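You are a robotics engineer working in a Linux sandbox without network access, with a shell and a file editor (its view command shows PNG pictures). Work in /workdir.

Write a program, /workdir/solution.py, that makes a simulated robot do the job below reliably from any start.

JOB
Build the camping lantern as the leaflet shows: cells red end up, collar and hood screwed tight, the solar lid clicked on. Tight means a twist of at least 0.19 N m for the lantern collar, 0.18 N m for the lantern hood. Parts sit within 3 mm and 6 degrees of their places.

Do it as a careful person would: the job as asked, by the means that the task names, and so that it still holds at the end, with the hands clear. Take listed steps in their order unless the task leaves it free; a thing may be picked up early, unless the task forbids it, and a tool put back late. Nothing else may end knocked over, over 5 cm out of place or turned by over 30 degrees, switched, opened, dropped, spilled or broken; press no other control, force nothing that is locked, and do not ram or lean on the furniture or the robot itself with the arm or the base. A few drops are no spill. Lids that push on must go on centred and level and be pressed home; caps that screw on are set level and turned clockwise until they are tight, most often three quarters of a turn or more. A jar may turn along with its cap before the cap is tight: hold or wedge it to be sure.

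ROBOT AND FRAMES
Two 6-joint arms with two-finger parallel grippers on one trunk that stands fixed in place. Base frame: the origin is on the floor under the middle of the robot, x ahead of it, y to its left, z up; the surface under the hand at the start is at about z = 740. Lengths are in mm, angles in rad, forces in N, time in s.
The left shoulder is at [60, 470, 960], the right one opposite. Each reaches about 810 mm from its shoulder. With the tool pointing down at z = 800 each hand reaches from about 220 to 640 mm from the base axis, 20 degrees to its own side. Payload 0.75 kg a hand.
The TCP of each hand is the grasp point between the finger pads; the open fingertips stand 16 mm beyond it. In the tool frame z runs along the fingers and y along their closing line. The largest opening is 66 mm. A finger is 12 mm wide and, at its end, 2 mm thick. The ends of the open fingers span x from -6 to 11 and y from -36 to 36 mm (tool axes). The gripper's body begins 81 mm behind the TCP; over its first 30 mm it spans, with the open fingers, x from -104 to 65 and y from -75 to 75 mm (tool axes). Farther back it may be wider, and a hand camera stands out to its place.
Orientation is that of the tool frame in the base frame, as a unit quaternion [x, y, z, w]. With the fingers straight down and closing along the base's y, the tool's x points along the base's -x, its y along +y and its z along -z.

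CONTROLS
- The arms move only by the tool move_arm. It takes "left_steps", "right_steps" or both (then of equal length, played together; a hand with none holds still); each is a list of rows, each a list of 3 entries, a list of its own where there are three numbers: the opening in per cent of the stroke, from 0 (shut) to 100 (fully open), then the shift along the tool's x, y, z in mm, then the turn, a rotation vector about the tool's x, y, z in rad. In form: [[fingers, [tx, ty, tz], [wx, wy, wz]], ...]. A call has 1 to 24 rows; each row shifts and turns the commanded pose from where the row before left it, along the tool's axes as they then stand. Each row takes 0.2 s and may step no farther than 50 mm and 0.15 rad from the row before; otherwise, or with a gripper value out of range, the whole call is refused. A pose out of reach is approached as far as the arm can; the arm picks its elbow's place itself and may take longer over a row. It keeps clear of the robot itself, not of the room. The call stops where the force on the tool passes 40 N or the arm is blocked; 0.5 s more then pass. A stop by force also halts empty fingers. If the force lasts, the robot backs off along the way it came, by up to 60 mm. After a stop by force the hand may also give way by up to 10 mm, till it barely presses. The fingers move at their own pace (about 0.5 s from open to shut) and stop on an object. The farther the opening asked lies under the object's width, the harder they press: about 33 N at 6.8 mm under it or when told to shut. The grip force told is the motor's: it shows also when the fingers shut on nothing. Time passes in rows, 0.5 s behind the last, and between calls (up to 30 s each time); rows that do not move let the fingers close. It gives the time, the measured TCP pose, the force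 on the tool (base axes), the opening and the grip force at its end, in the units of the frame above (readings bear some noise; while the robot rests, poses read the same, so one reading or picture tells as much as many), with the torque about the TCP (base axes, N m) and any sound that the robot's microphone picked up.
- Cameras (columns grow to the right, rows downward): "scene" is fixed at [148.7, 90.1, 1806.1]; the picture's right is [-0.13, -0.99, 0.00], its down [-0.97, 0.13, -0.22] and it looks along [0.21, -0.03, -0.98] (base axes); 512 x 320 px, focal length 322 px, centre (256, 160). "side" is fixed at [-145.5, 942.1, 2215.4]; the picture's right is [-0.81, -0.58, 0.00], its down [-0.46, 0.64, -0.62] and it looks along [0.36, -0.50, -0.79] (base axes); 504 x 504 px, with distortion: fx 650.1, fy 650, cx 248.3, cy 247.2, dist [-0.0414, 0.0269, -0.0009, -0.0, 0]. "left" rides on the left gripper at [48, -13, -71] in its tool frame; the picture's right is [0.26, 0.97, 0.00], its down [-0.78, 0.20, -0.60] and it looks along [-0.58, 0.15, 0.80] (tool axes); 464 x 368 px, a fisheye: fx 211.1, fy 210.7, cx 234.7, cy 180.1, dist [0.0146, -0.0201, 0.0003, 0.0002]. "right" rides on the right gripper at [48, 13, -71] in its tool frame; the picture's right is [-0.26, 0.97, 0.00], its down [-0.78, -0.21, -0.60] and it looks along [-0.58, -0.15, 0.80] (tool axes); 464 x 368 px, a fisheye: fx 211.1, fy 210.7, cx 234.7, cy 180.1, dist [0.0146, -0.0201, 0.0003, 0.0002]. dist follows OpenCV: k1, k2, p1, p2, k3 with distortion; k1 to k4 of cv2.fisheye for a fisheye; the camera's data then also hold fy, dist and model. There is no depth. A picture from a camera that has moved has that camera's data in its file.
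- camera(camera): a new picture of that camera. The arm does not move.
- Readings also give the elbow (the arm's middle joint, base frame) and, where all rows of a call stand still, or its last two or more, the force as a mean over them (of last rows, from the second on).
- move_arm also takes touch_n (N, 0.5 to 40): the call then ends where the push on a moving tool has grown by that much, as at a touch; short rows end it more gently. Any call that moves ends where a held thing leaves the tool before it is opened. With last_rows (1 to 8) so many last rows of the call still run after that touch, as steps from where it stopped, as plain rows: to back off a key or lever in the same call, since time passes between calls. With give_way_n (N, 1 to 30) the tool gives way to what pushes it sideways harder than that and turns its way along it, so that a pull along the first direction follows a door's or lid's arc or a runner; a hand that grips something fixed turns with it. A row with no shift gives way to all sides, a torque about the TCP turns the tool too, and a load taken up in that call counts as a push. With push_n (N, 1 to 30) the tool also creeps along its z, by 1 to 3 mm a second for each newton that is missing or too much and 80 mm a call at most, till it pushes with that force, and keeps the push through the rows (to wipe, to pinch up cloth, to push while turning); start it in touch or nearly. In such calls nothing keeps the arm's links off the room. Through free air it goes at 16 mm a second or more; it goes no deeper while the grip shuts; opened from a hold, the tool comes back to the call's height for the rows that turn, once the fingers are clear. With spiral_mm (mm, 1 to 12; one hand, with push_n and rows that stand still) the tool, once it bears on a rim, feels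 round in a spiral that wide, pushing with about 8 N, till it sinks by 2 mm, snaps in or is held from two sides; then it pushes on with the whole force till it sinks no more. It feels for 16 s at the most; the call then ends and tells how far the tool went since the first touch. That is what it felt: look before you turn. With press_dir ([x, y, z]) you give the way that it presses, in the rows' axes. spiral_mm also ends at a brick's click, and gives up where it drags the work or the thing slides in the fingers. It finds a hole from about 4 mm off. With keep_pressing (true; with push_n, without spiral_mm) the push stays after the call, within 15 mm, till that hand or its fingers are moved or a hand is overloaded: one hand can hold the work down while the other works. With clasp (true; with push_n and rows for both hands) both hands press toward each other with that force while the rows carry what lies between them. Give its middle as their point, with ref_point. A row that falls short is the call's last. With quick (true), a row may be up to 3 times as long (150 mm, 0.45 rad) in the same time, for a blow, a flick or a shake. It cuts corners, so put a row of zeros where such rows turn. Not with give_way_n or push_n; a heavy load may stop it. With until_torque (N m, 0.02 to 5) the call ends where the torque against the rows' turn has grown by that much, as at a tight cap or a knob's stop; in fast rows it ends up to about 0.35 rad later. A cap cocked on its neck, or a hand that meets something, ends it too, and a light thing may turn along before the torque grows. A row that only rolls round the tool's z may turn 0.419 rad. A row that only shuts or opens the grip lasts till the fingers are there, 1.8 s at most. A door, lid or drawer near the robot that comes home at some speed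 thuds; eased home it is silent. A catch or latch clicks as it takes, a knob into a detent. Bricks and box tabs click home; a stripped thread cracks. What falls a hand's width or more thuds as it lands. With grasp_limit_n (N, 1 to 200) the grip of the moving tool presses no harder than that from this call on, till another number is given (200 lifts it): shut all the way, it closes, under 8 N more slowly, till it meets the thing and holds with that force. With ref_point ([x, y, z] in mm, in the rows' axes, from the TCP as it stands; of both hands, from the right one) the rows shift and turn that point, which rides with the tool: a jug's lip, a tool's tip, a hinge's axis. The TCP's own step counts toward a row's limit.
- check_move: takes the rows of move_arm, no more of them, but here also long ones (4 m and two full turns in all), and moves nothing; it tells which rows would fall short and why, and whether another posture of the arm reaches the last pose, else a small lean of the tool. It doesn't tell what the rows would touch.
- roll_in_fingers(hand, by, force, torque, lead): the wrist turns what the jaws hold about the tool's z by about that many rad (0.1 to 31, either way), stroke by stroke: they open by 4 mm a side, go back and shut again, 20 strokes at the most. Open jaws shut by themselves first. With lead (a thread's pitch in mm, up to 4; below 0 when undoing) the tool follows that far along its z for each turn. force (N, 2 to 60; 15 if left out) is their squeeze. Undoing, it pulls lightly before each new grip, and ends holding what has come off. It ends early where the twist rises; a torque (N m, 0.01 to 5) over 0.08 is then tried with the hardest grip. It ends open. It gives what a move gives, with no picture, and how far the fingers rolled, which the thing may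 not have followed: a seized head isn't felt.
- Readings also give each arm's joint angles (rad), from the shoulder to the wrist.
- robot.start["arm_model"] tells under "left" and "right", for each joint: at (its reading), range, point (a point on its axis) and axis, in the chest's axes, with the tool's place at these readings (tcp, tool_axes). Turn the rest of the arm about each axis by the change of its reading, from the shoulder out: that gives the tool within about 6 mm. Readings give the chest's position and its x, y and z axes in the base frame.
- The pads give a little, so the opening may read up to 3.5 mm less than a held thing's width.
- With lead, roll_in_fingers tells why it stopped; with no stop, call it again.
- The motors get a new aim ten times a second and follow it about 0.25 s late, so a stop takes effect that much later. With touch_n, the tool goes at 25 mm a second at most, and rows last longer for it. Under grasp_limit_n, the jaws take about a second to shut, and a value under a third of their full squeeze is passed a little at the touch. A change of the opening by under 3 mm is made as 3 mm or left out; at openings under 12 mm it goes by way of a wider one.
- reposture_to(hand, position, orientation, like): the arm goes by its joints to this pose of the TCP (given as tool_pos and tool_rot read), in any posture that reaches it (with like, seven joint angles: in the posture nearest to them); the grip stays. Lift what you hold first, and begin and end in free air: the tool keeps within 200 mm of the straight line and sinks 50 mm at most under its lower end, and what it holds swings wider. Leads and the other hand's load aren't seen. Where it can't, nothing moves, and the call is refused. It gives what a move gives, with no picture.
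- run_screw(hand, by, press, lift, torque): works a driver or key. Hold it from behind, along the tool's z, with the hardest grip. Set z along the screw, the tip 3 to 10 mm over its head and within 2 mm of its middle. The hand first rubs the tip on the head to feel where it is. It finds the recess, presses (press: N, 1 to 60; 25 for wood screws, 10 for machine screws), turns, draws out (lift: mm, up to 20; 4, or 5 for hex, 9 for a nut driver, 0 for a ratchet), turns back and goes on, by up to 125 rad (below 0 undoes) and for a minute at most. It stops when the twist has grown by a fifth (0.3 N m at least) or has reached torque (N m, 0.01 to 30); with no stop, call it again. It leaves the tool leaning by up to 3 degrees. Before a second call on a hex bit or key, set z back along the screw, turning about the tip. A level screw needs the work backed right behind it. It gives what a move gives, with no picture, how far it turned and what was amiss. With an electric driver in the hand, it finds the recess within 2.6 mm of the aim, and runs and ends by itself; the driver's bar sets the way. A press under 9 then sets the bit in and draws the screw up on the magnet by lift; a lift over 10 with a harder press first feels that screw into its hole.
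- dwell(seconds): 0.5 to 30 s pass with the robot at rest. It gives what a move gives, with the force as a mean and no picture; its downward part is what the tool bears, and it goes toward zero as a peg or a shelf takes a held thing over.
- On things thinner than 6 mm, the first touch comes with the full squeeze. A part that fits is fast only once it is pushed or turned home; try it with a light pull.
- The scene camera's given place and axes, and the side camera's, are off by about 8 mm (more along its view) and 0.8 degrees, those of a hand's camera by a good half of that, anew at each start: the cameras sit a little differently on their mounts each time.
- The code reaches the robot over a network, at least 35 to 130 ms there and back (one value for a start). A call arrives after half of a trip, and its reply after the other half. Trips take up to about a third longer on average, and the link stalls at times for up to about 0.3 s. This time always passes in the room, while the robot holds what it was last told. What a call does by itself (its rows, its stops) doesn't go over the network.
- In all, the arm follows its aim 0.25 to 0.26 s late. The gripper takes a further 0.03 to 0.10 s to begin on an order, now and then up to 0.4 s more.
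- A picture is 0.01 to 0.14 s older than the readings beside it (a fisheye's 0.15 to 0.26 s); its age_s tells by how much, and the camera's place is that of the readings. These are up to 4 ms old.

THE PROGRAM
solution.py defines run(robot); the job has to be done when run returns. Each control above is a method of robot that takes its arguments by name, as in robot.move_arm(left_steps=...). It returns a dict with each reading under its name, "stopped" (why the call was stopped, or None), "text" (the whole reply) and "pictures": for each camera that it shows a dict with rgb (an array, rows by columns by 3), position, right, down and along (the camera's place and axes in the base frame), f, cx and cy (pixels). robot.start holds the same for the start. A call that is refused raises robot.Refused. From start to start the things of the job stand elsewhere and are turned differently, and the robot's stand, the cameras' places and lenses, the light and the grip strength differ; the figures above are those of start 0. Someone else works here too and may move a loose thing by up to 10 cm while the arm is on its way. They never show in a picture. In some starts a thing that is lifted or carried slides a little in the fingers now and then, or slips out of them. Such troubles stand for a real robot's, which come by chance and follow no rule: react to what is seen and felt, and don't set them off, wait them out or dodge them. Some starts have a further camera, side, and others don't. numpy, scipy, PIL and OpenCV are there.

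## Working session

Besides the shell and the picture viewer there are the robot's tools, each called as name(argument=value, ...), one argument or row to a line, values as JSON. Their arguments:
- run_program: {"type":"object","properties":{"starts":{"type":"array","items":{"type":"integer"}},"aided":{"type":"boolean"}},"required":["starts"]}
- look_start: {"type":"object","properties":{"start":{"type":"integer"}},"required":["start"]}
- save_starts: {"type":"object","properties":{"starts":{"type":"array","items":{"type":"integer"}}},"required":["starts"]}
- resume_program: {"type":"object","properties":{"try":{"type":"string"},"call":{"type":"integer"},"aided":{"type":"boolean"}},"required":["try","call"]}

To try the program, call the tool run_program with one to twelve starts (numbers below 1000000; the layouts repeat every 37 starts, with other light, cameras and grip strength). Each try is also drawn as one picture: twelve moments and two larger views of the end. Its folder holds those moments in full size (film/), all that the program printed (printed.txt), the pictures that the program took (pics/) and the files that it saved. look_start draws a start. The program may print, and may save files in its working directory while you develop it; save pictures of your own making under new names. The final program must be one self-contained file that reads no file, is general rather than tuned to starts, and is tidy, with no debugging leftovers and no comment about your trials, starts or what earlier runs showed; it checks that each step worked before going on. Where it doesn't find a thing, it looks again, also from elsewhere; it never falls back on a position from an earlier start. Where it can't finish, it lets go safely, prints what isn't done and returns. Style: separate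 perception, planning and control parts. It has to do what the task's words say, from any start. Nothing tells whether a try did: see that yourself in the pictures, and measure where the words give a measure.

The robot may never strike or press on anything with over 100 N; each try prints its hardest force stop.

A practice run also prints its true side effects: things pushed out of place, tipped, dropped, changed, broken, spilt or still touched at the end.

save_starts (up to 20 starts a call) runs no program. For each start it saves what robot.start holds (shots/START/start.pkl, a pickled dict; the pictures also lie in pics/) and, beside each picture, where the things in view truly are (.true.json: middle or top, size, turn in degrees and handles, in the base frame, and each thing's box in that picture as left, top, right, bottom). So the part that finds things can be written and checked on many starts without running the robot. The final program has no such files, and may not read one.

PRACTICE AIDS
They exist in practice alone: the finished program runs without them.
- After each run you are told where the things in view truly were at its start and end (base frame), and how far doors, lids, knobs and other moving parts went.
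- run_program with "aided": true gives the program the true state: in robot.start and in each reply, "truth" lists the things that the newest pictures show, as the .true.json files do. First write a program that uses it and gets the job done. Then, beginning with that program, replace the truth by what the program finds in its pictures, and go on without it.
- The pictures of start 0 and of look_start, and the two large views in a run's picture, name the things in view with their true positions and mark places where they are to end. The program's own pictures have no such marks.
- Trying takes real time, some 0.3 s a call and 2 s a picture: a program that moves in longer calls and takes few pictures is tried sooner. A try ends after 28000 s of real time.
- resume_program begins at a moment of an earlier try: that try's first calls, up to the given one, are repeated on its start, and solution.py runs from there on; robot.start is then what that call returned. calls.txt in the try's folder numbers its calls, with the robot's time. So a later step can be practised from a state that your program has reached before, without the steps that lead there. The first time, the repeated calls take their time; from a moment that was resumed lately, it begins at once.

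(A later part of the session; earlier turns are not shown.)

View /workdir/pics/m.png

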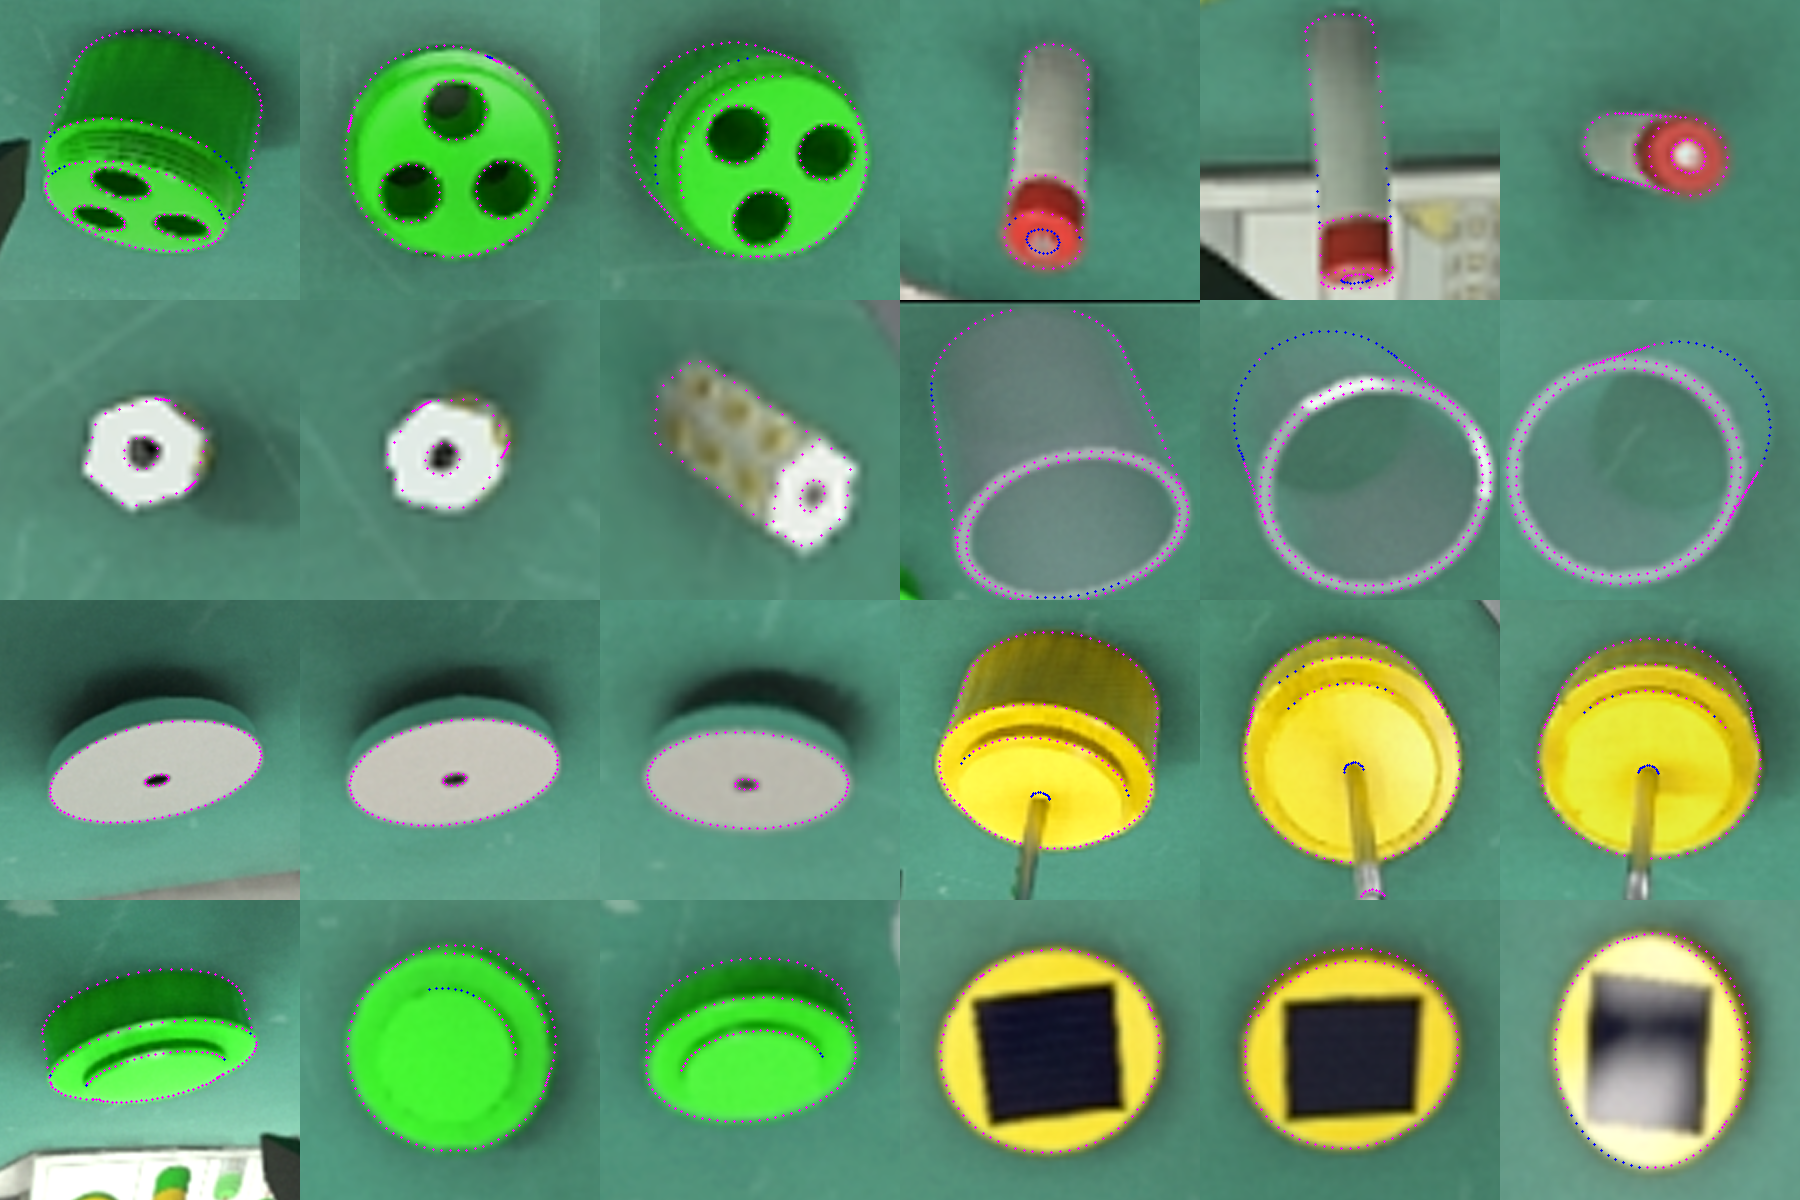

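```bash
cd /workdir && ls -la . src tools runs
```

```text
.:
total 751208
drwxr-xr-x  8 agent agent      4096 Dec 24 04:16 .
drwxr-xr-x 22 root  root       4096 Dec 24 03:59 ..
drwxr-xr-x  2 agent agent      4096 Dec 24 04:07 pics
drwxr-xr-x  8 agent agent      4096 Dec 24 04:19 runs
drwxr-xr-x 39 agent agent      4096 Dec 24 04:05 shots
-rw-r--r--  1 agent agent      5450 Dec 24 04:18 solution.py
drwxr-xr-x  2 agent agent      4096 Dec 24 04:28 src
drwxr-xr-x  3 agent agent      4096 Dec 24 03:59 start0
drwxr-xr-x  2 agent agent      4096 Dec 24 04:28 tools
-rw-r--r--  1 agent agent 256411757 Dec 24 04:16 v37.pkl
-rw-r--r--  1 agent agent 256370944 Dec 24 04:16 v37_1.0.pkl
-rw-r--r--  1 agent agent 256397168 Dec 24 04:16 v37_2.2.pkl

runs:
total 32
drwxr-xr-x 8 agent agent 4096 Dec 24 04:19 .
drwxr-xr-x 8 agent agent 4096 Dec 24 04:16 ..
drwxr-xr-x 4 agent agent 4096 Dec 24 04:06 003_start0
drwxr-xr-x 4 agent agent 4096 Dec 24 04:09 004_start0
drwxr-xr-x 4 agent agent 4096 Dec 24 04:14 005_start0
drwxr-xr-x 4 agent agent 4096 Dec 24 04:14 005_start37
drwxr-xr-x 4 agent agent 4096 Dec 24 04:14 005_start74
drwxr-xr-x 4 agent agent 4096 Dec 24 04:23 006_start0

src:
total 44
drwxr-xr-x 2 agent agent  4096 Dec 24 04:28 .
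drwxr-xr-x 8 agent agent  4096 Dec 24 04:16 ..
-rw-r--r-- 1 agent agent  4417 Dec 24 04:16 a_geometry.py
-rw-r--r-- 1 agent agent 10473 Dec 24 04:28 b_shapes.py
-rw-r--r-- 1 agent agent 12334 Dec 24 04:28 c_vision.py

tools:
total 72
drwxr-xr-x 2 agent agent 4096 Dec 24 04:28 .
drwxr-xr-x 8 agent agent 4096 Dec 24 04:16 ..
-rw-r--r-- 1 agent agent 4345 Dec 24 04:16 cal0.py
-rw-r--r-- 1 agent agent 2315 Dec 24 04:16 cal1.py
-rw-r--r-- 1 agent agent 2120 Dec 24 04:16 cal2.py
-rw-r--r-- 1 agent agent 2085 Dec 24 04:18 cal2b.py
-rw-r--r-- 1 agent agent 2004 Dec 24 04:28 dims.py
-rw-r--r-- 1 agent agent 3821 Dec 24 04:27 fing.py
-rw-r--r-- 1 agent agent 1444 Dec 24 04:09 head0.py
-rw-r--r-- 1 agent agent 1271 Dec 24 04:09 kin.py
-rw-r--r-- 1 agent agent 1344 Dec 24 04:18 lag.py
-rw-r--r-- 1 agent agent 1519 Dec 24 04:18 lag2.py
-rw-r--r-- 1 agent agent  723 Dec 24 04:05 lay.py
-rw-r--r-- 1 agent agent  741 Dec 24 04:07 mont.py
-rw-r--r-- 1 agent agent 1235 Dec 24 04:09 plot.py
-rw-r--r-- 1 agent agent 4135 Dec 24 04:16 v0.py
```

```bash
cd /workdir && cat src/a_geometry.py src/b_shapes.py
```

```text
"""Builds the camping lantern: three cells, collar, lamp tower, globe, mirror cone, hood and solar lid.

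The file has five parts: geometry, perception, planning, control and the job itself.
Lengths are in mm, angles in rad, forces in N and torques in N m.
"""
import itertools

import cv2
import numpy as np
from scipy.optimize import least_squares
from scipy.spatial.transform import Rotation

# ======================================================================================
# Geometry
# ======================================================================================

TABLE = 740.0
UP = np.array([0.0, 0.0, 1.0])
DEG = np.pi / 180
SIDES = ("left", "right")
JOINTS = [0, 1, 3, 4, 5, 6]


def norm(v):
    return np.linalg.norm(v, axis=-1)


def unit(v):
    v = np.asarray(v, float)
    return v / np.maximum(norm(v), 1e-12)[..., None]


def wrap(angle, period=2 * np.pi):
    return (angle + period / 2) % period - period / 2


def ramp(x, zero, one):
    return np.clip((x - zero) / (one - zero), 0, 1)


def heading(angle):
    return np.stack([np.cos(angle), np.sin(angle), np.zeros_like(angle, float)], -1)


def rot(w):
    """The matrix of a rotation vector."""
    return cv2.Rodrigues(np.asarray(w, float))[0]


def rotvec(R):
    return Rotation.from_matrix(R).as_rotvec()


def swing(a, b):
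    """The shortest rotation vector that takes direction a to direction b."""
    axis = np.cross(a, b)
    return unit(axis) * np.arctan2(norm(axis), np.dot(a, b))


class Pose:
    """A rigid transform."""

    def __init__(self, p=(0, 0, 0), R=None):
        self.p = np.array(p, float)
        self.R = np.eye(3) if R is None else R

    def __matmul__(self, other):
        return Pose(self.R @ other.p + self.p, self.R @ other.R)

    def __call__(self, points):
        return np.asarray(points, float) @ self.R.T + self.p

    @property
    def axis(self):
        return self.R[:, 2]

    def inv(self):
        return Pose(-self.R.T @ self.p, self.R.T)

    def shifted(self, by):
        return Pose(self.p + by, self.R)

    def nudged(self, twist):
        """Shifted by twist[:3] and turned about its origin by twist[3:], both in the outer axes."""
        return Pose(self.p + twist[:3], rot(twist[3:]) @ self.R)

    def turned(self, w, about):
        return Pose(about + rot(w) @ (self.p - about), rot(w) @ self.R)

    def twist_to(self, other):
        return np.r_[other.p - self.p, rotvec(other.R @ self.R.T)]


class Chain:
    """The nominal kinematics of one arm."""

    def __init__(self, start, side):
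        model = start["arm_model"][side]
        chest = np.array(start["chest position"], float)
        self.at = np.array(model["at"])[JOINTS]
        self.range = np.array(model["range"])[JOINTS]
        self.points = np.array(model["point"])[JOINTS] + chest
        self.axes = unit(np.array(model["axis"])[JOINTS])
        self.tool = Pose(model["tcp"] + chest, Rotation.from_matrix(np.array(model["tool_axes"]).T).as_matrix())
        self.shoulder = self.points[1]
        self.wrist = self.tool.inv()(self.points[4])
        self.span = norm(self.points[2] - self.points[1]) + norm(self.points[4] - self.points[2])

    def links(self, q):
        """The tool's pose, and a point and the direction of each joint's axis."""
        link, points, axes = Pose(), [], []
        for point, axis, angle in zip(self.points, self.axes, q - self.at):
            points.append(link(point))
            axes.append(link.R @ axis)
            turn = rot(axis * angle)
            link = link @ Pose(point - turn @ point, turn)
        return link @ self.tool, np.array(points), np.array(axes)

    def forward(self, q):
        return self.links(q)[0]

    def jacobian(self, q):
        tool, points, axes = self.links(q)
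        return tool, np.vstack([np.cross(axes, tool.p - points).T, axes.T])

    def inverse(self, pose, q):
        """Joint angles near q that give the pose, or None."""
        q = np.array(q, float)
        for _ in range(40):
            tool, J = self.jacobian(q)
            step = np.linalg.lstsq(J, tool.twist_to(pose), rcond=None)[0]
            size = np.abs(step).max()
            q += step * min(1, 0.3 / max(size, 1e-9))
            if size < 1e-4:
                return q
        return None

    def stretch(self, pose):
        """How far the wrist is from the shoulder."""
        return norm(pose(self.wrist) - self.shoulder)
from a_geometry import *  # build:drop


# ======================================================================================
# Perception: what the things look like
# ======================================================================================

MAT_COLOUR = np.array([80.0, 145.0, 122.0])


def tint(rgb, name):
    """How much white-balanced pixels look like a colour: 0 to 1, or a level for "bright", "black" and "glass"."""
    r, g, b = rgb[..., 0] + 4, rgb[..., 1] + 4, rgb[..., 2] + 4
    if name == "green":
        return ramp(b / g, 0.74, 0.52) * ramp(r / g, 0.85, 0.7) * ramp(g, 25, 45)
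    if name == "yellow":
        return ramp(b / r, 0.92, 0.65) * ramp(r / g, 0.68, 0.86) * ramp(r / g, 1.55, 1.35) * ramp(g, 40, 65)
    if name == "red":
        return ramp(r / g, 1.05, 1.4) * ramp(b / g, 0.55, 0.75) * ramp(r, 50, 80)
    if name == "pale":
        return ramp(r / g, 0.64, 0.8) * ramp(r / g, 1.4, 1.15) * ramp(b / g, 0.55, 0.72) * ramp(g, 50, 80)
    if name == "white":
        return ramp(r / g, 0.7, 0.86) * ramp(r / g, 1.4, 1.15) * ramp(b / g, 0.6, 0.75) * ramp(r, 110, 170)
    if name == "dark":
        return ramp(np.maximum(r, g), 125, 85)
    if name == "mat":
        return ramp(r / g, 0.76, 0.68) * ramp(b / g, 0.62, 0.72) * ramp(b / g, 1.1, 1.0) * ramp(g, 40, 60)
    if name == "bright":
        return np.log(r + g + b + 20) / 0.4
    if name == "black":
        return -np.log(g + 10) / 0.9
    return np.minimum(np.minimum(r, g), b) / np.maximum(np.maximum(r, g), b) / 0.1


class Shape:
    """The edges, skin and bulk of a part, in its own frame: the origin is the middle of its underside.

    The profile runs up the outside; each entry is a radius, a height and the colour from there to the next.
    A part with corners is a prism, and its radii are those of its corners. A bore is (x, y, radius) in the top.
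    """

    def __init__(self, *profile, corners=0, bores=(), period=0.0):
        self.profile = np.array([entry[:2] for entry in profile], float)
        self.colours = [entry[2] for entry in profile[:-1]]
        self.radius, self.height = self.profile.max(0)
        self.corners, self.bores, self.period = corners, bores, period
        self.clear = "glass" in self.colours
        self.slopes = unit(np.diff(self.profile, axis=0))
        self.drums = [(min(a[0], b[0]), a[1], b[1]) for a, b in zip(self.profile, self.profile[1:]) if b[1] > a[1]]
        creases = [self._ring(k) for k in range(1, len(profile) - 1)] + [self._bore(*bore) for bore in bores]
        if corners:
            creases.append(self._uprights())
        self.creases = [np.concatenate(column) for column in zip(*creases)]
        self.skin = self._skin()

    def _around(self, radius, count):
        """Points round the axis and their outward directions."""
        angles = (np.arange(count) + 0.5) * 2 * np.pi / count
        if not self.corners:
            return heading(angles) * radius, heading(angles)
        off = wrap(angles, 2 * np.pi / self.corners)
        return heading(angles) * (radius * np.cos(np.pi / self.corners) / np.cos(off))[:, None], heading(angles - off)

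    @staticmethod
    def _crease(points, normals, inward, colours, convex):
        count = len(points)
        return (points, np.stack(np.broadcast_arrays(*normals), 1), np.stack(np.broadcast_arrays(*inward), 1),
                np.array([colours] * count, dtype="U8"), np.full(count, convex))

    def _ring(self, k):
        radius, height = self.profile[k]
        points, out = self._around(radius, 72 if radius > 15 else 24)
        (ar, az), (br, bz) = self.slopes[k - 1:k + 1]
        return self._crease(points + UP * height, (out * az - UP * ar, out * bz - UP * br),
                            (-out * ar - UP * az, out * br + UP * bz), self.colours[k - 1:k + 1], ar * bz > az * br)

    def _bore(self, x, y, radius):
        out = heading(np.linspace(0, 2 * np.pi, 24 if radius > 5 else 12, endpoint=False))
        return self._crease(out * radius + (x, y, self.height), (0 * out, UP), (-UP, out), ("", "bright"), True)

    def _uprights(self):
        heights = np.arange(2, self.height, 4)
        half = np.pi / self.corners
        angles = np.repeat((2 * np.arange(self.corners) + 1) * half, len(heights))
        points = heading(angles) * self.radius + np.tile(heights, self.corners)[:, None] * UP
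        return self._crease(points, (heading(angles - half), heading(angles + half)),
                            (heading(angles - half - np.pi / 2), heading(angles + half + np.pi / 2)),
                            self.colours[1:2] * 2, True)

    def _skin(self):
        patches = []
        for a, b, (dr, dz), colour in zip(self.profile, self.profile[1:], self.slopes, self.colours):
            bands = max(1, round(norm(b - a) / 6))
            for radius, height in a + (b - a) * (np.arange(bands)[:, None] + 0.5) / bands:
                points, out = self._around(radius, max(8, round(radius)))
                patches.append((points + UP * height, out * dz - UP * dr, np.full(len(points), colour, dtype="U8")))
        return [np.concatenate(column) for column in zip(*patches)]

    def _flanks(self, eye):
        """Where the round walls turn away from the eye."""
        for a, b, colour in zip(self.profile, self.profile[1:], self.colours):
            if self.corners or not colour or b[1] - a[1] < 3:
                continue
            cosine = (a[0] + (eye[2] - a[1]) * (b[0] - a[0]) / (b[1] - a[1])) / max(np.hypot(*eye[:2]), 1e-6)
            if abs(cosine) < 1:
                count = round((b[1] - a[1]) / 3)
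                rz = a + (b - a) * (np.arange(count)[:, None] + 0.5) / count
                for sign in (1, -1):
                    out = np.tile(heading(np.arctan2(eye[1], eye[0]) + sign * np.arccos(cosine)), (count, 1))
                    yield (out * rz[:, :1] + UP * rz[:, 1:], unit(out * (b[0] - a[0]) + UP * (b[1] - a[1])), -out,
                           np.full(count, colour, dtype="U8"), np.ones(count, bool))

    def edges(self, eye):
        """The edges that face the eye: points, tangents, ways into the face, its colour, and if it's an outline."""
        points, normals, inward, colours, convex = self.creases
        facing = np.einsum("nki,ni->nk", normals, unit(eye - points))
        front = facing > 0
        outline = (front[:, 0] != front[:, 1]) & convex
        border = front.all(1) & (colours[:, 0] != colours[:, 1])
        shaded = (facing > 0.15).all(1) & ~border & convex & (normals[:, 1, 2] > 0.9)
        rows, face = np.arange(len(points)), (front[:, 1] & ~(border & (colours[:, 1] == ""))).astype(int)
        colour = np.where(shaded, "bright", colours[rows, face])
        keep = (outline | border | shaded) & (colour != "")
        found = (points, np.cross(normals[:, 1], inward[:, 1]), inward[rows, face], colour, outline)
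        return [np.concatenate(column) for column in zip([column[keep] for column in found], *self._flanks(eye))]

    def hit(self, eye, points, beyond=False, margin=-0.25):
        """Whether the sight lines to the points pass through the part before them, or else beyond them."""
        way = points - eye
        a, b = np.maximum((way[:, :2] ** 2).sum(1), 1e-9), way[:, :2] @ eye[:2]
        rise = np.where(np.abs(way[:, 2]) < 1e-9, 1e-9, way[:, 2])
        hits = np.zeros(len(points), bool)
        for radius, low, high in self.drums:
            radius = radius * (np.cos(np.pi / self.corners) if self.corners else 1) + margin
            root = np.sqrt(np.maximum(b * b - a * (eye[:2] @ eye[:2] - radius ** 2), 0))
            ends = np.sort([(low - margin - eye[2]) / rise, (high + margin - eye[2]) / rise], 0)
            enter, leave = np.maximum((-b - root) / a, ends[0]), np.minimum((-b + root) / a, ends[1])
            hits += (enter < leave) & ((leave > 1) if beyond else (enter < 1) & (leave > 0))
        return hits


CELL_HOLES = heading(np.arange(3) * 2 * np.pi / 3) * 14.5
SHAPES = {
    "foot": Shape((0, 0, "green"), (29, 0, "green"), (29, 30, "green"), (25.2, 30, "green"), (25.2, 40, "green"),
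                  (0, 40), bores=[(x, y, 7.8) for x, y, _ in CELL_HOLES], period=2 * np.pi / 3),
    "cell": Shape((0, 0, "pale"), (7, 0, "pale"), (7, 39, "red"), (7, 48.5, "red"), (3, 48.5, ""), (0, 48.5)),
    "collar": Shape((0, 0, "yellow"), (29, 0, "yellow"), (29, 30, "yellow"), (23.5, 30, "yellow"),
                    (23.5, 36, "yellow"), (2.5, 36, ""), (2.5, 106, ""), (0, 106)),
    "tower": Shape((0, 0, "pale"), (10.4, 0, "pale"), (10.4, 40, "pale"), (0, 40), corners=6, bores=[(0, 0, 3)],
                   period=np.pi / 3),
    "globe": Shape((24.5, 0, "glass"), (26.5, 0, "glass"), (26.5, 60, "bright"), (24.5, 60, ""), (24.5, 0)),
    "cone": Shape((0, 0, ""), (12, 0, ""), (24, 14, ""), (26.5, 14, ""), (26.5, 18, "white"), (0, 18),
                  bores=[(0, 0, 3)]),
    "hood": Shape((0, 0, "green"), (29, 0, "green"), (29, 14, "green"), (20, 14, "green"), (20, 18, "green"), (0, 18)),
    "lid": Shape((0, 0, "yellow"), (26.2, 0, "yellow"), (26.2, 10, "yellow"), (0, 10)),
}

# A finger, in the tool's axes, with y counted outward from where its tip touches.
FINGERTIP = 16.3
FINGER_SECTIONS = np.array([[(x, y, z) for x in xs for y in ys] for xs, ys, z in (
    ((-2, 8), (0, 2.2), FINGERTIP), ((-21, 19), (5, 25), -36), ((-26, 29), (6, 31), -47), ((-28, 29), (7, 36), -60),
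    ((-24, 24), (8, 42), -81))], float)
# Its sharp edges: both ends, the way into the finger, and the least opening at which each finger shows them.
FINGER_EDGES = (((-2.9, 0.3, 13.5), (-26.0, 6.7, -50.5), (1, 0, 0), 0, 50),
                ((-1.0, 0.0, 16.3), (6.0, 0.0, 16.3), (0, 0, -1), 0, 50),
                ((8.7, 3.8, 12.5), (16.5, 20.6, -26.5), (-1, 0, -1), 0, 0),
                ((13.0, 7.2, -55.7), (19.0, 7.2, -55.7), (0, 0, -1), 0, np.inf),
                ((7.4, 4.7, -30.5), (10.0, 6.0, -43.5), (1, 0, 0), 0, np.inf))


class Thing:
    """A part and its pose: in the base frame, or in the tool's frame while it is held."""

    def __init__(self, kind, pose):
        self.kind, self.pose = kind, pose

    @property
    def shape(self):
        return SHAPES[self.kind]

    @property
    def upright(self):
        return self.pose.axis[2] > 0.9

    @property
    def middle(self):
        return self.pose(UP * min(self.shape.height, 36 if self.kind == "collar" else np.inf) / 2)

    def within(self, frame):
        return Thing(self.kind, frame @ self.pose)
```

```bash
cd /workdir && cat src/c_vision.py; cat tools/head0.py; cat solution.py
```

```text
from b_shapes import *  # build:drop


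# ======================================================================================
# Perception: pictures, and fitting shapes to them
# ======================================================================================

class View:
    """A picture of a hand's fisheye camera, with the arm's state at that moment."""

    def __init__(self, picture, model, q, gap, held=None):
        rgb = picture["rgb"].astype(np.float32)
        coarse = rgb[::3, ::3]
        mat = coarse[tint(coarse, "mat") > 0.9]
        if len(mat) > 600:
            model.balance = MAT_COLOUR / np.median(mat, 0)
        self.rgb = rgb * model.balance.astype(np.float32)
        self.focal = np.array([picture["f"], picture["fy"]])
        self.centre = np.array([picture["cx"], picture["cy"]])
        self.bend = np.r_[picture["dist"][::-1], 1]
        self.model, self.q, self.gap, self.held = model, q, gap, held
        self.place()

    def place(self):
        """Takes the camera's pose from the arm's model, and marks the pixels that show the room."""
        self.tool = self.model.forward(self.q)
        self.pose = self.tool @ self.model.mount
        free = np.zeros(self.rgb.shape[:2], np.uint8)
        cv2.circle(free, tuple(int(c) for c in self.centre), int(self.focal[0] * 1.05), 1, -1)
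        for sign in (1, -1):
            corners = self.pixels(self.model.mount.inv()((FINGER_SECTIONS + (0, self.gap / 2, 0)) * (1, sign, 1)))
            for pair in zip(corners, corners[1:]):
                cv2.fillConvexPoly(free, cv2.convexHull(np.concatenate(pair).round().astype(np.int32)), 0)
        self.free = cv2.erode(free, np.ones((5, 5), np.uint8), borderValue=0)

    def pixels(self, points):
        """Where points, given in the camera's axes, lie in the picture."""
        off = np.maximum(norm(points[..., :2]), 1e-9)
        angle = np.minimum(np.arctan2(off, points[..., 2]), 1.6)
        return points[..., :2] * (angle * np.polyval(self.bend, angle ** 2) / off)[..., None] * self.focal + self.centre

    def project(self, points):
        return self.pixels(self.pose.inv()(points))

    def rays(self, pixels):
        flat = (np.asarray(pixels, float) - self.centre) / self.focal
        angle = off = np.maximum(norm(flat), 1e-9)
        for _ in range(5):
            angle = off / np.polyval(self.bend, angle ** 2)
        return np.concatenate([flat * (np.sin(angle) / off)[..., None], np.cos(angle)[..., None]], -1) @ self.pose.R.T

    def on_level(self, pixels, z):
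        """Where the pixels' sight lines meet a level."""
        rays = self.rays(pixels)
        return self.pose.p + rays * ((z - self.pose.p[2]) / np.minimum(rays[..., 2:], -1e-3))

    def sample(self, pixels, image=None):
        image = self.rgb if image is None else image
        grid = pixels.astype(np.float32).reshape(len(pixels), -1, 2)
        return cv2.remap(image, grid, None, cv2.INTER_LINEAR).reshape(pixels.shape[:-1] + image.shape[2:])

    def shows(self, points, things=()):
        """Whether points are in the picture, and neither behind a finger nor behind one of the things."""
        shown = self.sample(self.project(points), self.free) > 0
        for thing in things:
            if not thing.shape.clear:
                local = thing.pose.inv()
                shown &= ~thing.shape.hit(local(self.pose.p), local(points))
        if self.held:
            local = (self.tool @ self.held.pose).inv()
            shown &= ~self.held.shape.hit(local(self.pose.p), local(points), margin=1.2)
        return shown

    def across(self, points, tangents, inward):
        """The pixels of edge points, and the directions that lead out across the edges."""
        pixels = self.project(points)
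        along = unit(self.project(points + 0.01 * tangents) - pixels)
        normals = np.c_[along[:, 1], -along[:, 0]]
        into = ((self.project(points + 0.01 * inward) - pixels) * normals).sum(1)
        return pixels, normals * np.where(into > 0, -1, 1)[:, None]

    def seek_edges(self, pixels, normals, colour, reach):
        """Seeks along the normals where the colour ends. Gives how far out that is, and whether it was found."""
        steps = np.arange(-reach - 2, reach + 2.01, 0.5)
        level = tint(self.sample(pixels[:, None] + normals[:, None] * steps[:, None]), colour)
        sums = np.cumsum(np.pad(level, ((0, 0), (1, 0))), 1)
        at = np.arange(4, len(steps) - 4)
        drop = (sums[:, at] - sums[:, at - 4] - sums[:, at + 5] + sums[:, at + 1]) / 4
        best = np.argmax(np.tanh(drop) - 0.15 * (steps[at] / reach) ** 2, 1)
        offsets = steps[at][best]
        window = np.arange(-2.5, 2.51, 0.25)
        for _ in range(2):
            light = self.sample(pixels[:, None] + normals[:, None] * (offsets[:, None] + window)[..., None]) ** 1.5
            outside = light[:, -4:].mean(1, keepdims=True)
            contrast = light[:, :4].mean(1, keepdims=True) - outside
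            share = ((light - outside) * contrast).sum(-1) / ((contrast ** 2).sum(-1) + 1e-3)
            offsets = offsets + np.clip((np.clip(share[:, 3:-3], -0.2, 1.2) - 0.5).sum(1) / 4, -0.7, 0.7)
        return offsets, drop[np.arange(len(pixels)), best] > 0.45

    def edges_of(self, thing, things, reach):
        """Matches a thing's edges: their points, the pixels found, the normals and whether each was found."""
        points, tangents, inward, colours, outline = thing.shape.edges(thing.pose.inv()(self.pose.p))
        points, tangents, inward = thing.pose(points), tangents @ thing.pose.R.T, inward @ thing.pose.R.T
        keep = self.shows(points, things) if len(points) else np.zeros(0, bool)
        for other in things:
            local = other.pose.inv()
            alike = outline & np.isin(colours, other.shape.colours) & (colours != "bright")
            keep &= ~(alike & other.shape.hit(local(self.pose.p), local(points), beyond=True))
        points, colours = points[keep], colours[keep]
        pixels, normals = self.across(points, tangents[keep], inward[keep])
        found = np.zeros(len(points), bool)
        for colour in set(colours):
            these = colours == colour
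            offsets, found[these] = self.seek_edges(pixels[these], normals[these], colour, reach)
            pixels[these] += normals[these] * offsets[:, None]
        return points, pixels, normals, found

    def share(self, points, colour, things=()):
        """How much of what shows at the points has the colour; nan where too few of them show."""
        shown = self.shows(points, things)
        return tint(self.sample(self.project(points[shown])), colour).mean() if shown.sum() > 2 else np.nan

    def likeness(self, thing, things=()):
        """How well the worst of a thing's colours shows where it should."""
        points, normals, colours = thing.shape.skin
        points = thing.pose(points)
        front = (normals @ thing.pose.R.T * unit(self.pose.p - points)).sum(1) > 0.35
        shares = [self.share(points[front & (colours == colour)], colour, [thing, *things])
                  for colour in set(colours[front]) - {"", "glass", "bright"}]
        return min((share for share in shares if np.isfinite(share)), default=float(thing.shape.clear))


class Fit:
    """The pose of a rigid group of things that best explains the edges in some views.

    The things' poses are given in the group's frame. That frame is sought near `start`, with `spread` as the
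    doubt about its shift and turn. It stands in the base frame, or in the tool's frame with `in_hand`.
    """

    EDGE_NOISE = 0.8

    def __init__(self, views, things, start, spread, reaches=(6, 3, 2), others=(), in_hand=False):
        self.pose = start
        prior = np.diag(1 / np.maximum(np.array(spread, float), 1e-5) ** 2)
        for reach in reaches:
            matches = [self._match(view, things, others, reach, view.tool if in_hand else Pose()) for view in views]
            self.expected = sum(match[-1] for match in matches)
            for _ in range(4):
                misses, slopes = (np.concatenate(part) for part in zip(*(self._misses(*m[:-1]) for m in matches)))
                weights = 1 / (1 + (misses / (reach / 4)) ** 2) / self.EDGE_NOISE ** 2
                self.information = slopes.T @ (slopes * weights[:, None])
                pull = slopes.T @ (weights * misses) + prior @ start.twist_to(self.pose)
                self.pose = self.pose.nudged(-np.linalg.solve(self.information + prior, pull))
        self.misses = misses
        self.matched = int((np.abs(misses) < 1.0).sum())
        self.support = self.matched / max(self.expected, 12)
        self.doubt = np.sqrt(np.diag(np.linalg.inv(self.information + prior)))

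    def _match(self, view, things, others, reach, parent):
        frame = parent @ self.pose
        placed = [thing.within(frame) for thing in things]
        points, pixels, normals, found = (np.concatenate(column) for column in zip(
            *(view.edges_of(thing, [*placed, *others], reach) for thing in placed)))
        return view, view.pose.inv() @ parent, frame.inv()(points[found]), pixels[found], normals[found], len(found)

    def _misses(self, view, to_camera, points, pixels, normals):
        """How far the edges lie off, and how that changes with the group's pose."""
        points = self.pose(points)
        shifted = view.pixels(to_camera(points + np.r_[np.zeros((1, 3)), np.eye(3) * 0.01][:, None]))
        misses = ((shifted - pixels) * normals).sum(-1)
        slopes = (misses[1:] - misses[0]).T / 0.01
        return misses[0], np.c_[slopes, np.cross(points - self.pose.p, slopes)]


def fit_mount(model, views):
    """Finds how the camera sits on the hand, from the edges of the fingers at several openings."""
    nominal, spread = model.mount, np.array([4, 4, 4, 0.005, 0.005, 0.005])
    twist = np.zeros(6)
    for reach in (30, 30, 20, 10, 5, 2):
        matches = []
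        for view in views:
            edges = []
            for (first, last, inward, *least), sign in itertools.product(FINGER_EDGES, (1, -1)):
                if view.gap >= least[int(sign * nominal.p[1] > 0)]:
                    line = np.linspace(first, last, 4 + int(norm(np.subtract(first, last)) / 6))
                    line = (line + (0, view.gap / 2, 0)) * (1, sign, 1)
                    edges += [(point, unit(line[-1] - line[0]), inward) for point in line]
            points, tangents, inward = np.array(edges).transpose(1, 0, 2)
            view.pose = nominal.nudged(twist)
            pixels, normals = view.across(points, tangents, inward)
            offsets, found = view.seek_edges(pixels, normals, "black", reach)
            matches.append((points[found], (pixels + normals * offsets[:, None])[found], normals[found]))
        points, pixels, normals = (np.concatenate(column) for column in zip(*matches))
        for _ in range(4):
            misses = np.array([((views[0].pixels(nominal.nudged(twist + step).inv()(points)) - pixels) * normals).sum(1)
                               for step in np.r_[np.zeros((1, 6)), np.eye(6) * 1e-5]])
            slopes = (misses[1:] - misses[0]).T / 1e-5
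            weights = 1 / ((reach / 5) ** 2 + misses[0] ** 2)
            twist -= np.linalg.solve(slopes.T @ (slopes * weights[:, None]) + np.diag(spread ** -2.0),
                                     slopes.T @ (weights * misses[0]) + twist / spread ** 2)
    model.mount = nominal.nudged(twist)
    return np.median(np.abs(misses[0])) < 0.5


class ArmModel:
    """Where an arm's tool and camera truly are, given its readings."""

    SPREAD = np.array([0.015, 0.015, 0.02, 0.035, 0.035, 0.04, 6, 6, 4])

    def __init__(self, start, side):
        self.chain = Chain(start, side)
        self.errors = np.zeros(9)
        self.balance = np.ones(3)
        picture = start["pictures"][side]
        axes = Rotation.from_matrix(np.array([picture["right"], picture["down"], picture["along"]]).T)
        self.mount = self.chain.tool.inv() @ Pose(picture["position"], axes.as_matrix())

    def forward(self, q):
        return self.chain.forward(q + self.errors[:6]).shifted(self.errors[6:])

    def inverse(self, pose, q):
        q = self.chain.inverse(pose.shifted(-self.errors[6:]), q + self.errors[:6])
        return None if q is None else q - self.errors[:6]
import numpy as np, pickle
from scipy.spatial.transform import Rotation as Rot
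LOG=[]
class Arm:
    def __init__(s,robot,side):
        s.r=robot; s.side=side; s.last=robot.start
        s.p,s.R=s.pose()
    def pose(s):
        return np.array(s.last[s.side+'_tool_pos'],float),Rot.from_quat(s.last[s.side+'_tool_rot']).as_matrix()
    def goto(s,p,R,g=100,step=30,**kw):
        p=np.array(p,float)
        w=Rot.from_matrix(s.R.T@R).as_rotvec()
        n=int(max(1,np.ceil(np.linalg.norm(p-s.p)/step),np.ceil(np.linalg.norm(w)/0.12)))
        rows=[];Rc=s.R
        for i in range(n):
            rows.append([g,(Rc.T@(p-s.p)/n).tolist(),(w/n).tolist()])
            Rc=Rc@Rot.from_rotvec(w/n).as_matrix()
        for i in range(0,n,24):
            s.last=s.r.move_arm(**{s.side+'_steps':rows[i:i+24]},**kw)
        s.p,s.R=p,R
        pm,Rm=s.pose()
        if s.last['stopped'] or np.linalg.norm(pm-p)>22: print(s.side,'goto',p,'err',(pm-p).round(1),np.degrees(Rot.from_matrix(Rm@R.T).as_rotvec()).round(2),s.last['stopped'],s.last[s.side+'_ft_force'],list(s.last['pictures']),s.last['time_s'])
    def pic(s,tag):
        o=s.r.camera(camera=s.side); LOG.append((tag,s.side,o['pictures'][s.side],{k:v for k,v in s.last.items() if k!='pictures'},s.p.copy(),s.R.copy())); return o
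def down(yaw=0,pitch=0):
    return Rot.from_euler('z',yaw,degrees=True).as_matrix()@Rot.from_euler('y',-pitch,degrees=True).as_matrix()@np.diag([-1.,1,-1])
"""Builds the camping lantern: three cells, collar, lamp tower, globe, mirror cone, hood and solar lid.

The file has five parts: geometry, perception, planning, control and the job itself.
Lengths are in mm, angles in rad, forces in N and torques in N m.
"""
import itertools

import cv2
import numpy as np
from scipy.optimize import least_squares
from scipy.spatial.transform import Rotation

# ======================================================================================
# Geometry
# ======================================================================================

TABLE = 740.0
UP = np.array([0.0, 0.0, 1.0])
DEG = np.pi / 180
SIDES = ("left", "right")
JOINTS = [0, 1, 3, 4, 5, 6]


def norm(v):
    return np.linalg.norm(v, axis=-1)


def unit(v):
    v = np.asarray(v, float)
    return v / np.maximum(norm(v), 1e-12)[..., None]


def wrap(angle, period=2 * np.pi):
    return (angle + period / 2) % period - period / 2


def ramp(x, zero, one):
    return np.clip((x - zero) / (one - zero), 0, 1)


def heading(angle):
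    return np.stack([np.cos(angle), np.sin(angle), np.zeros_like(angle, float)], -1)


def rot(w):
    """The matrix of a rotation vector."""
    return cv2.Rodrigues(np.asarray(w, float))[0]


def rotvec(R):
    return Rotation.from_matrix(R).as_rotvec()


def swing(a, b):
    """The shortest rotation vector that takes direction a to direction b."""
    axis = np.cross(a, b)
    return unit(axis) * np.arctan2(norm(axis), np.dot(a, b))


class Pose:
    """A rigid transform."""

    def __init__(self, p=(0, 0, 0), R=None):
        self.p = np.array(p, float)
        self.R = np.eye(3) if R is None else R

    def __matmul__(self, other):
        return Pose(self.R @ other.p + self.p, self.R @ other.R)

    def __call__(self, points):
        return np.asarray(points, float) @ self.R.T + self.p

    @property
    def axis(self):
        return self.R[:, 2]

    def inv(self):
        return Pose(-self.R.T @ self.p, self.R.T)

    def shifted(self, by):
        return Pose(self.p + by, self.R)

    def nudged(self, twist):
        """Shifted by twist[:3] and turned about its origin by twist[3:], both in the outer axes."""
        return Pose(self.p + twist[:3], rot(twist[3:]) @ self.R)

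    def turned(self, w, about):
        return Pose(about + rot(w) @ (self.p - about), rot(w) @ self.R)

    def twist_to(self, other):
        return np.r_[other.p - self.p, rotvec(other.R @ self.R.T)]


class Chain:
    """The nominal kinematics of one arm."""

    def __init__(self, start, side):
        model = start["arm_model"][side]
        chest = np.array(start["chest position"], float)
        self.at = np.array(model["at"])[JOINTS]
        self.range = np.array(model["range"])[JOINTS]
        self.points = np.array(model["point"])[JOINTS] + chest
        self.axes = unit(np.array(model["axis"])[JOINTS])
        self.tool = Pose(model["tcp"] + chest, Rotation.from_matrix(np.array(model["tool_axes"]).T).as_matrix())
        self.shoulder = self.points[1]
        self.wrist = self.tool.inv()(self.points[4])
        self.span = norm(self.points[2] - self.points[1]) + norm(self.points[4] - self.points[2])

    def links(self, q):
        """The tool's pose, and a point and the direction of each joint's axis."""
        link, points, axes = Pose(), [], []
        for point, axis, angle in zip(self.points, self.axes, q - self.at):
            points.append(link(point))
            axes.append(link.R @ axis)
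            turn = rot(axis * angle)
            link = link @ Pose(point - turn @ point, turn)
        return link @ self.tool, np.array(points), np.array(axes)

    def forward(self, q):
        return self.links(q)[0]

    def jacobian(self, q):
        tool, points, axes = self.links(q)
        return tool, np.vstack([np.cross(axes, tool.p - points).T, axes.T])

    def inverse(self, pose, q):
        """Joint angles near q that give the pose, or None."""
        q = np.array(q, float)
        for _ in range(40):
            tool, J = self.jacobian(q)
            step = np.linalg.lstsq(J, tool.twist_to(pose), rcond=None)[0]
            size = np.abs(step).max()
            q += step * min(1, 0.3 / max(size, 1e-9))
            if size < 1e-4:
                return q
        return None

    def stretch(self, pose):
        """How far the wrist is from the shoulder."""
        return norm(pose(self.wrist) - self.shoulder)

import pickle
def run(robot):
    o=robot.check_move(left_steps=[[100,[0,0,0],[0,0,0]]]);print(o)
    o=robot.check_move(left_steps=[[100,[-500,0,0],[0,0,0]]]);print(o)
    ch=Chain(robot.start,'left');q=ch.at.copy();aim=ch.forward(q);log=[]
    def go(q1,n=1,tag=None):
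        nonlocal q,aim
        rows=[]
        for t in np.linspace(0,1,n+1)[1:]:
            p=ch.forward(q+(q1-q)*t);d=aim.inv()@p;aim=p;rows.append([100,d.p.tolist(),rotvec(d.R).tolist()])
        q=q1;o=robot.move_arm(left_steps=rows);log.append((tag,q.copy(),o));return o
    for i in range(3): print(go(q,3)['left_tool_pos'])
    robot.move_arm(right_steps=[[100,[0,-30,0],[0,0,0]]]*8)
    go(ch.inverse(Pose([320,0,900],rot(UP*-1.05)@np.diag([-1.,1,-1])),q),12)
    for j in range(6):
        for sg,n in ((1,20),(-1,40),(1,40),(-1,20)):
            for i in range(n): go(q+np.eye(6)[j]*sg*(.0015 if j==1 else .001),1,j)
    o=robot.move_arm(left_steps=[[100,[-30,0,0],[0,0,0]]]*5);print(o['text'],o['stopped'])
    pickle.dump(log,open('log.pkl','wb'))
```

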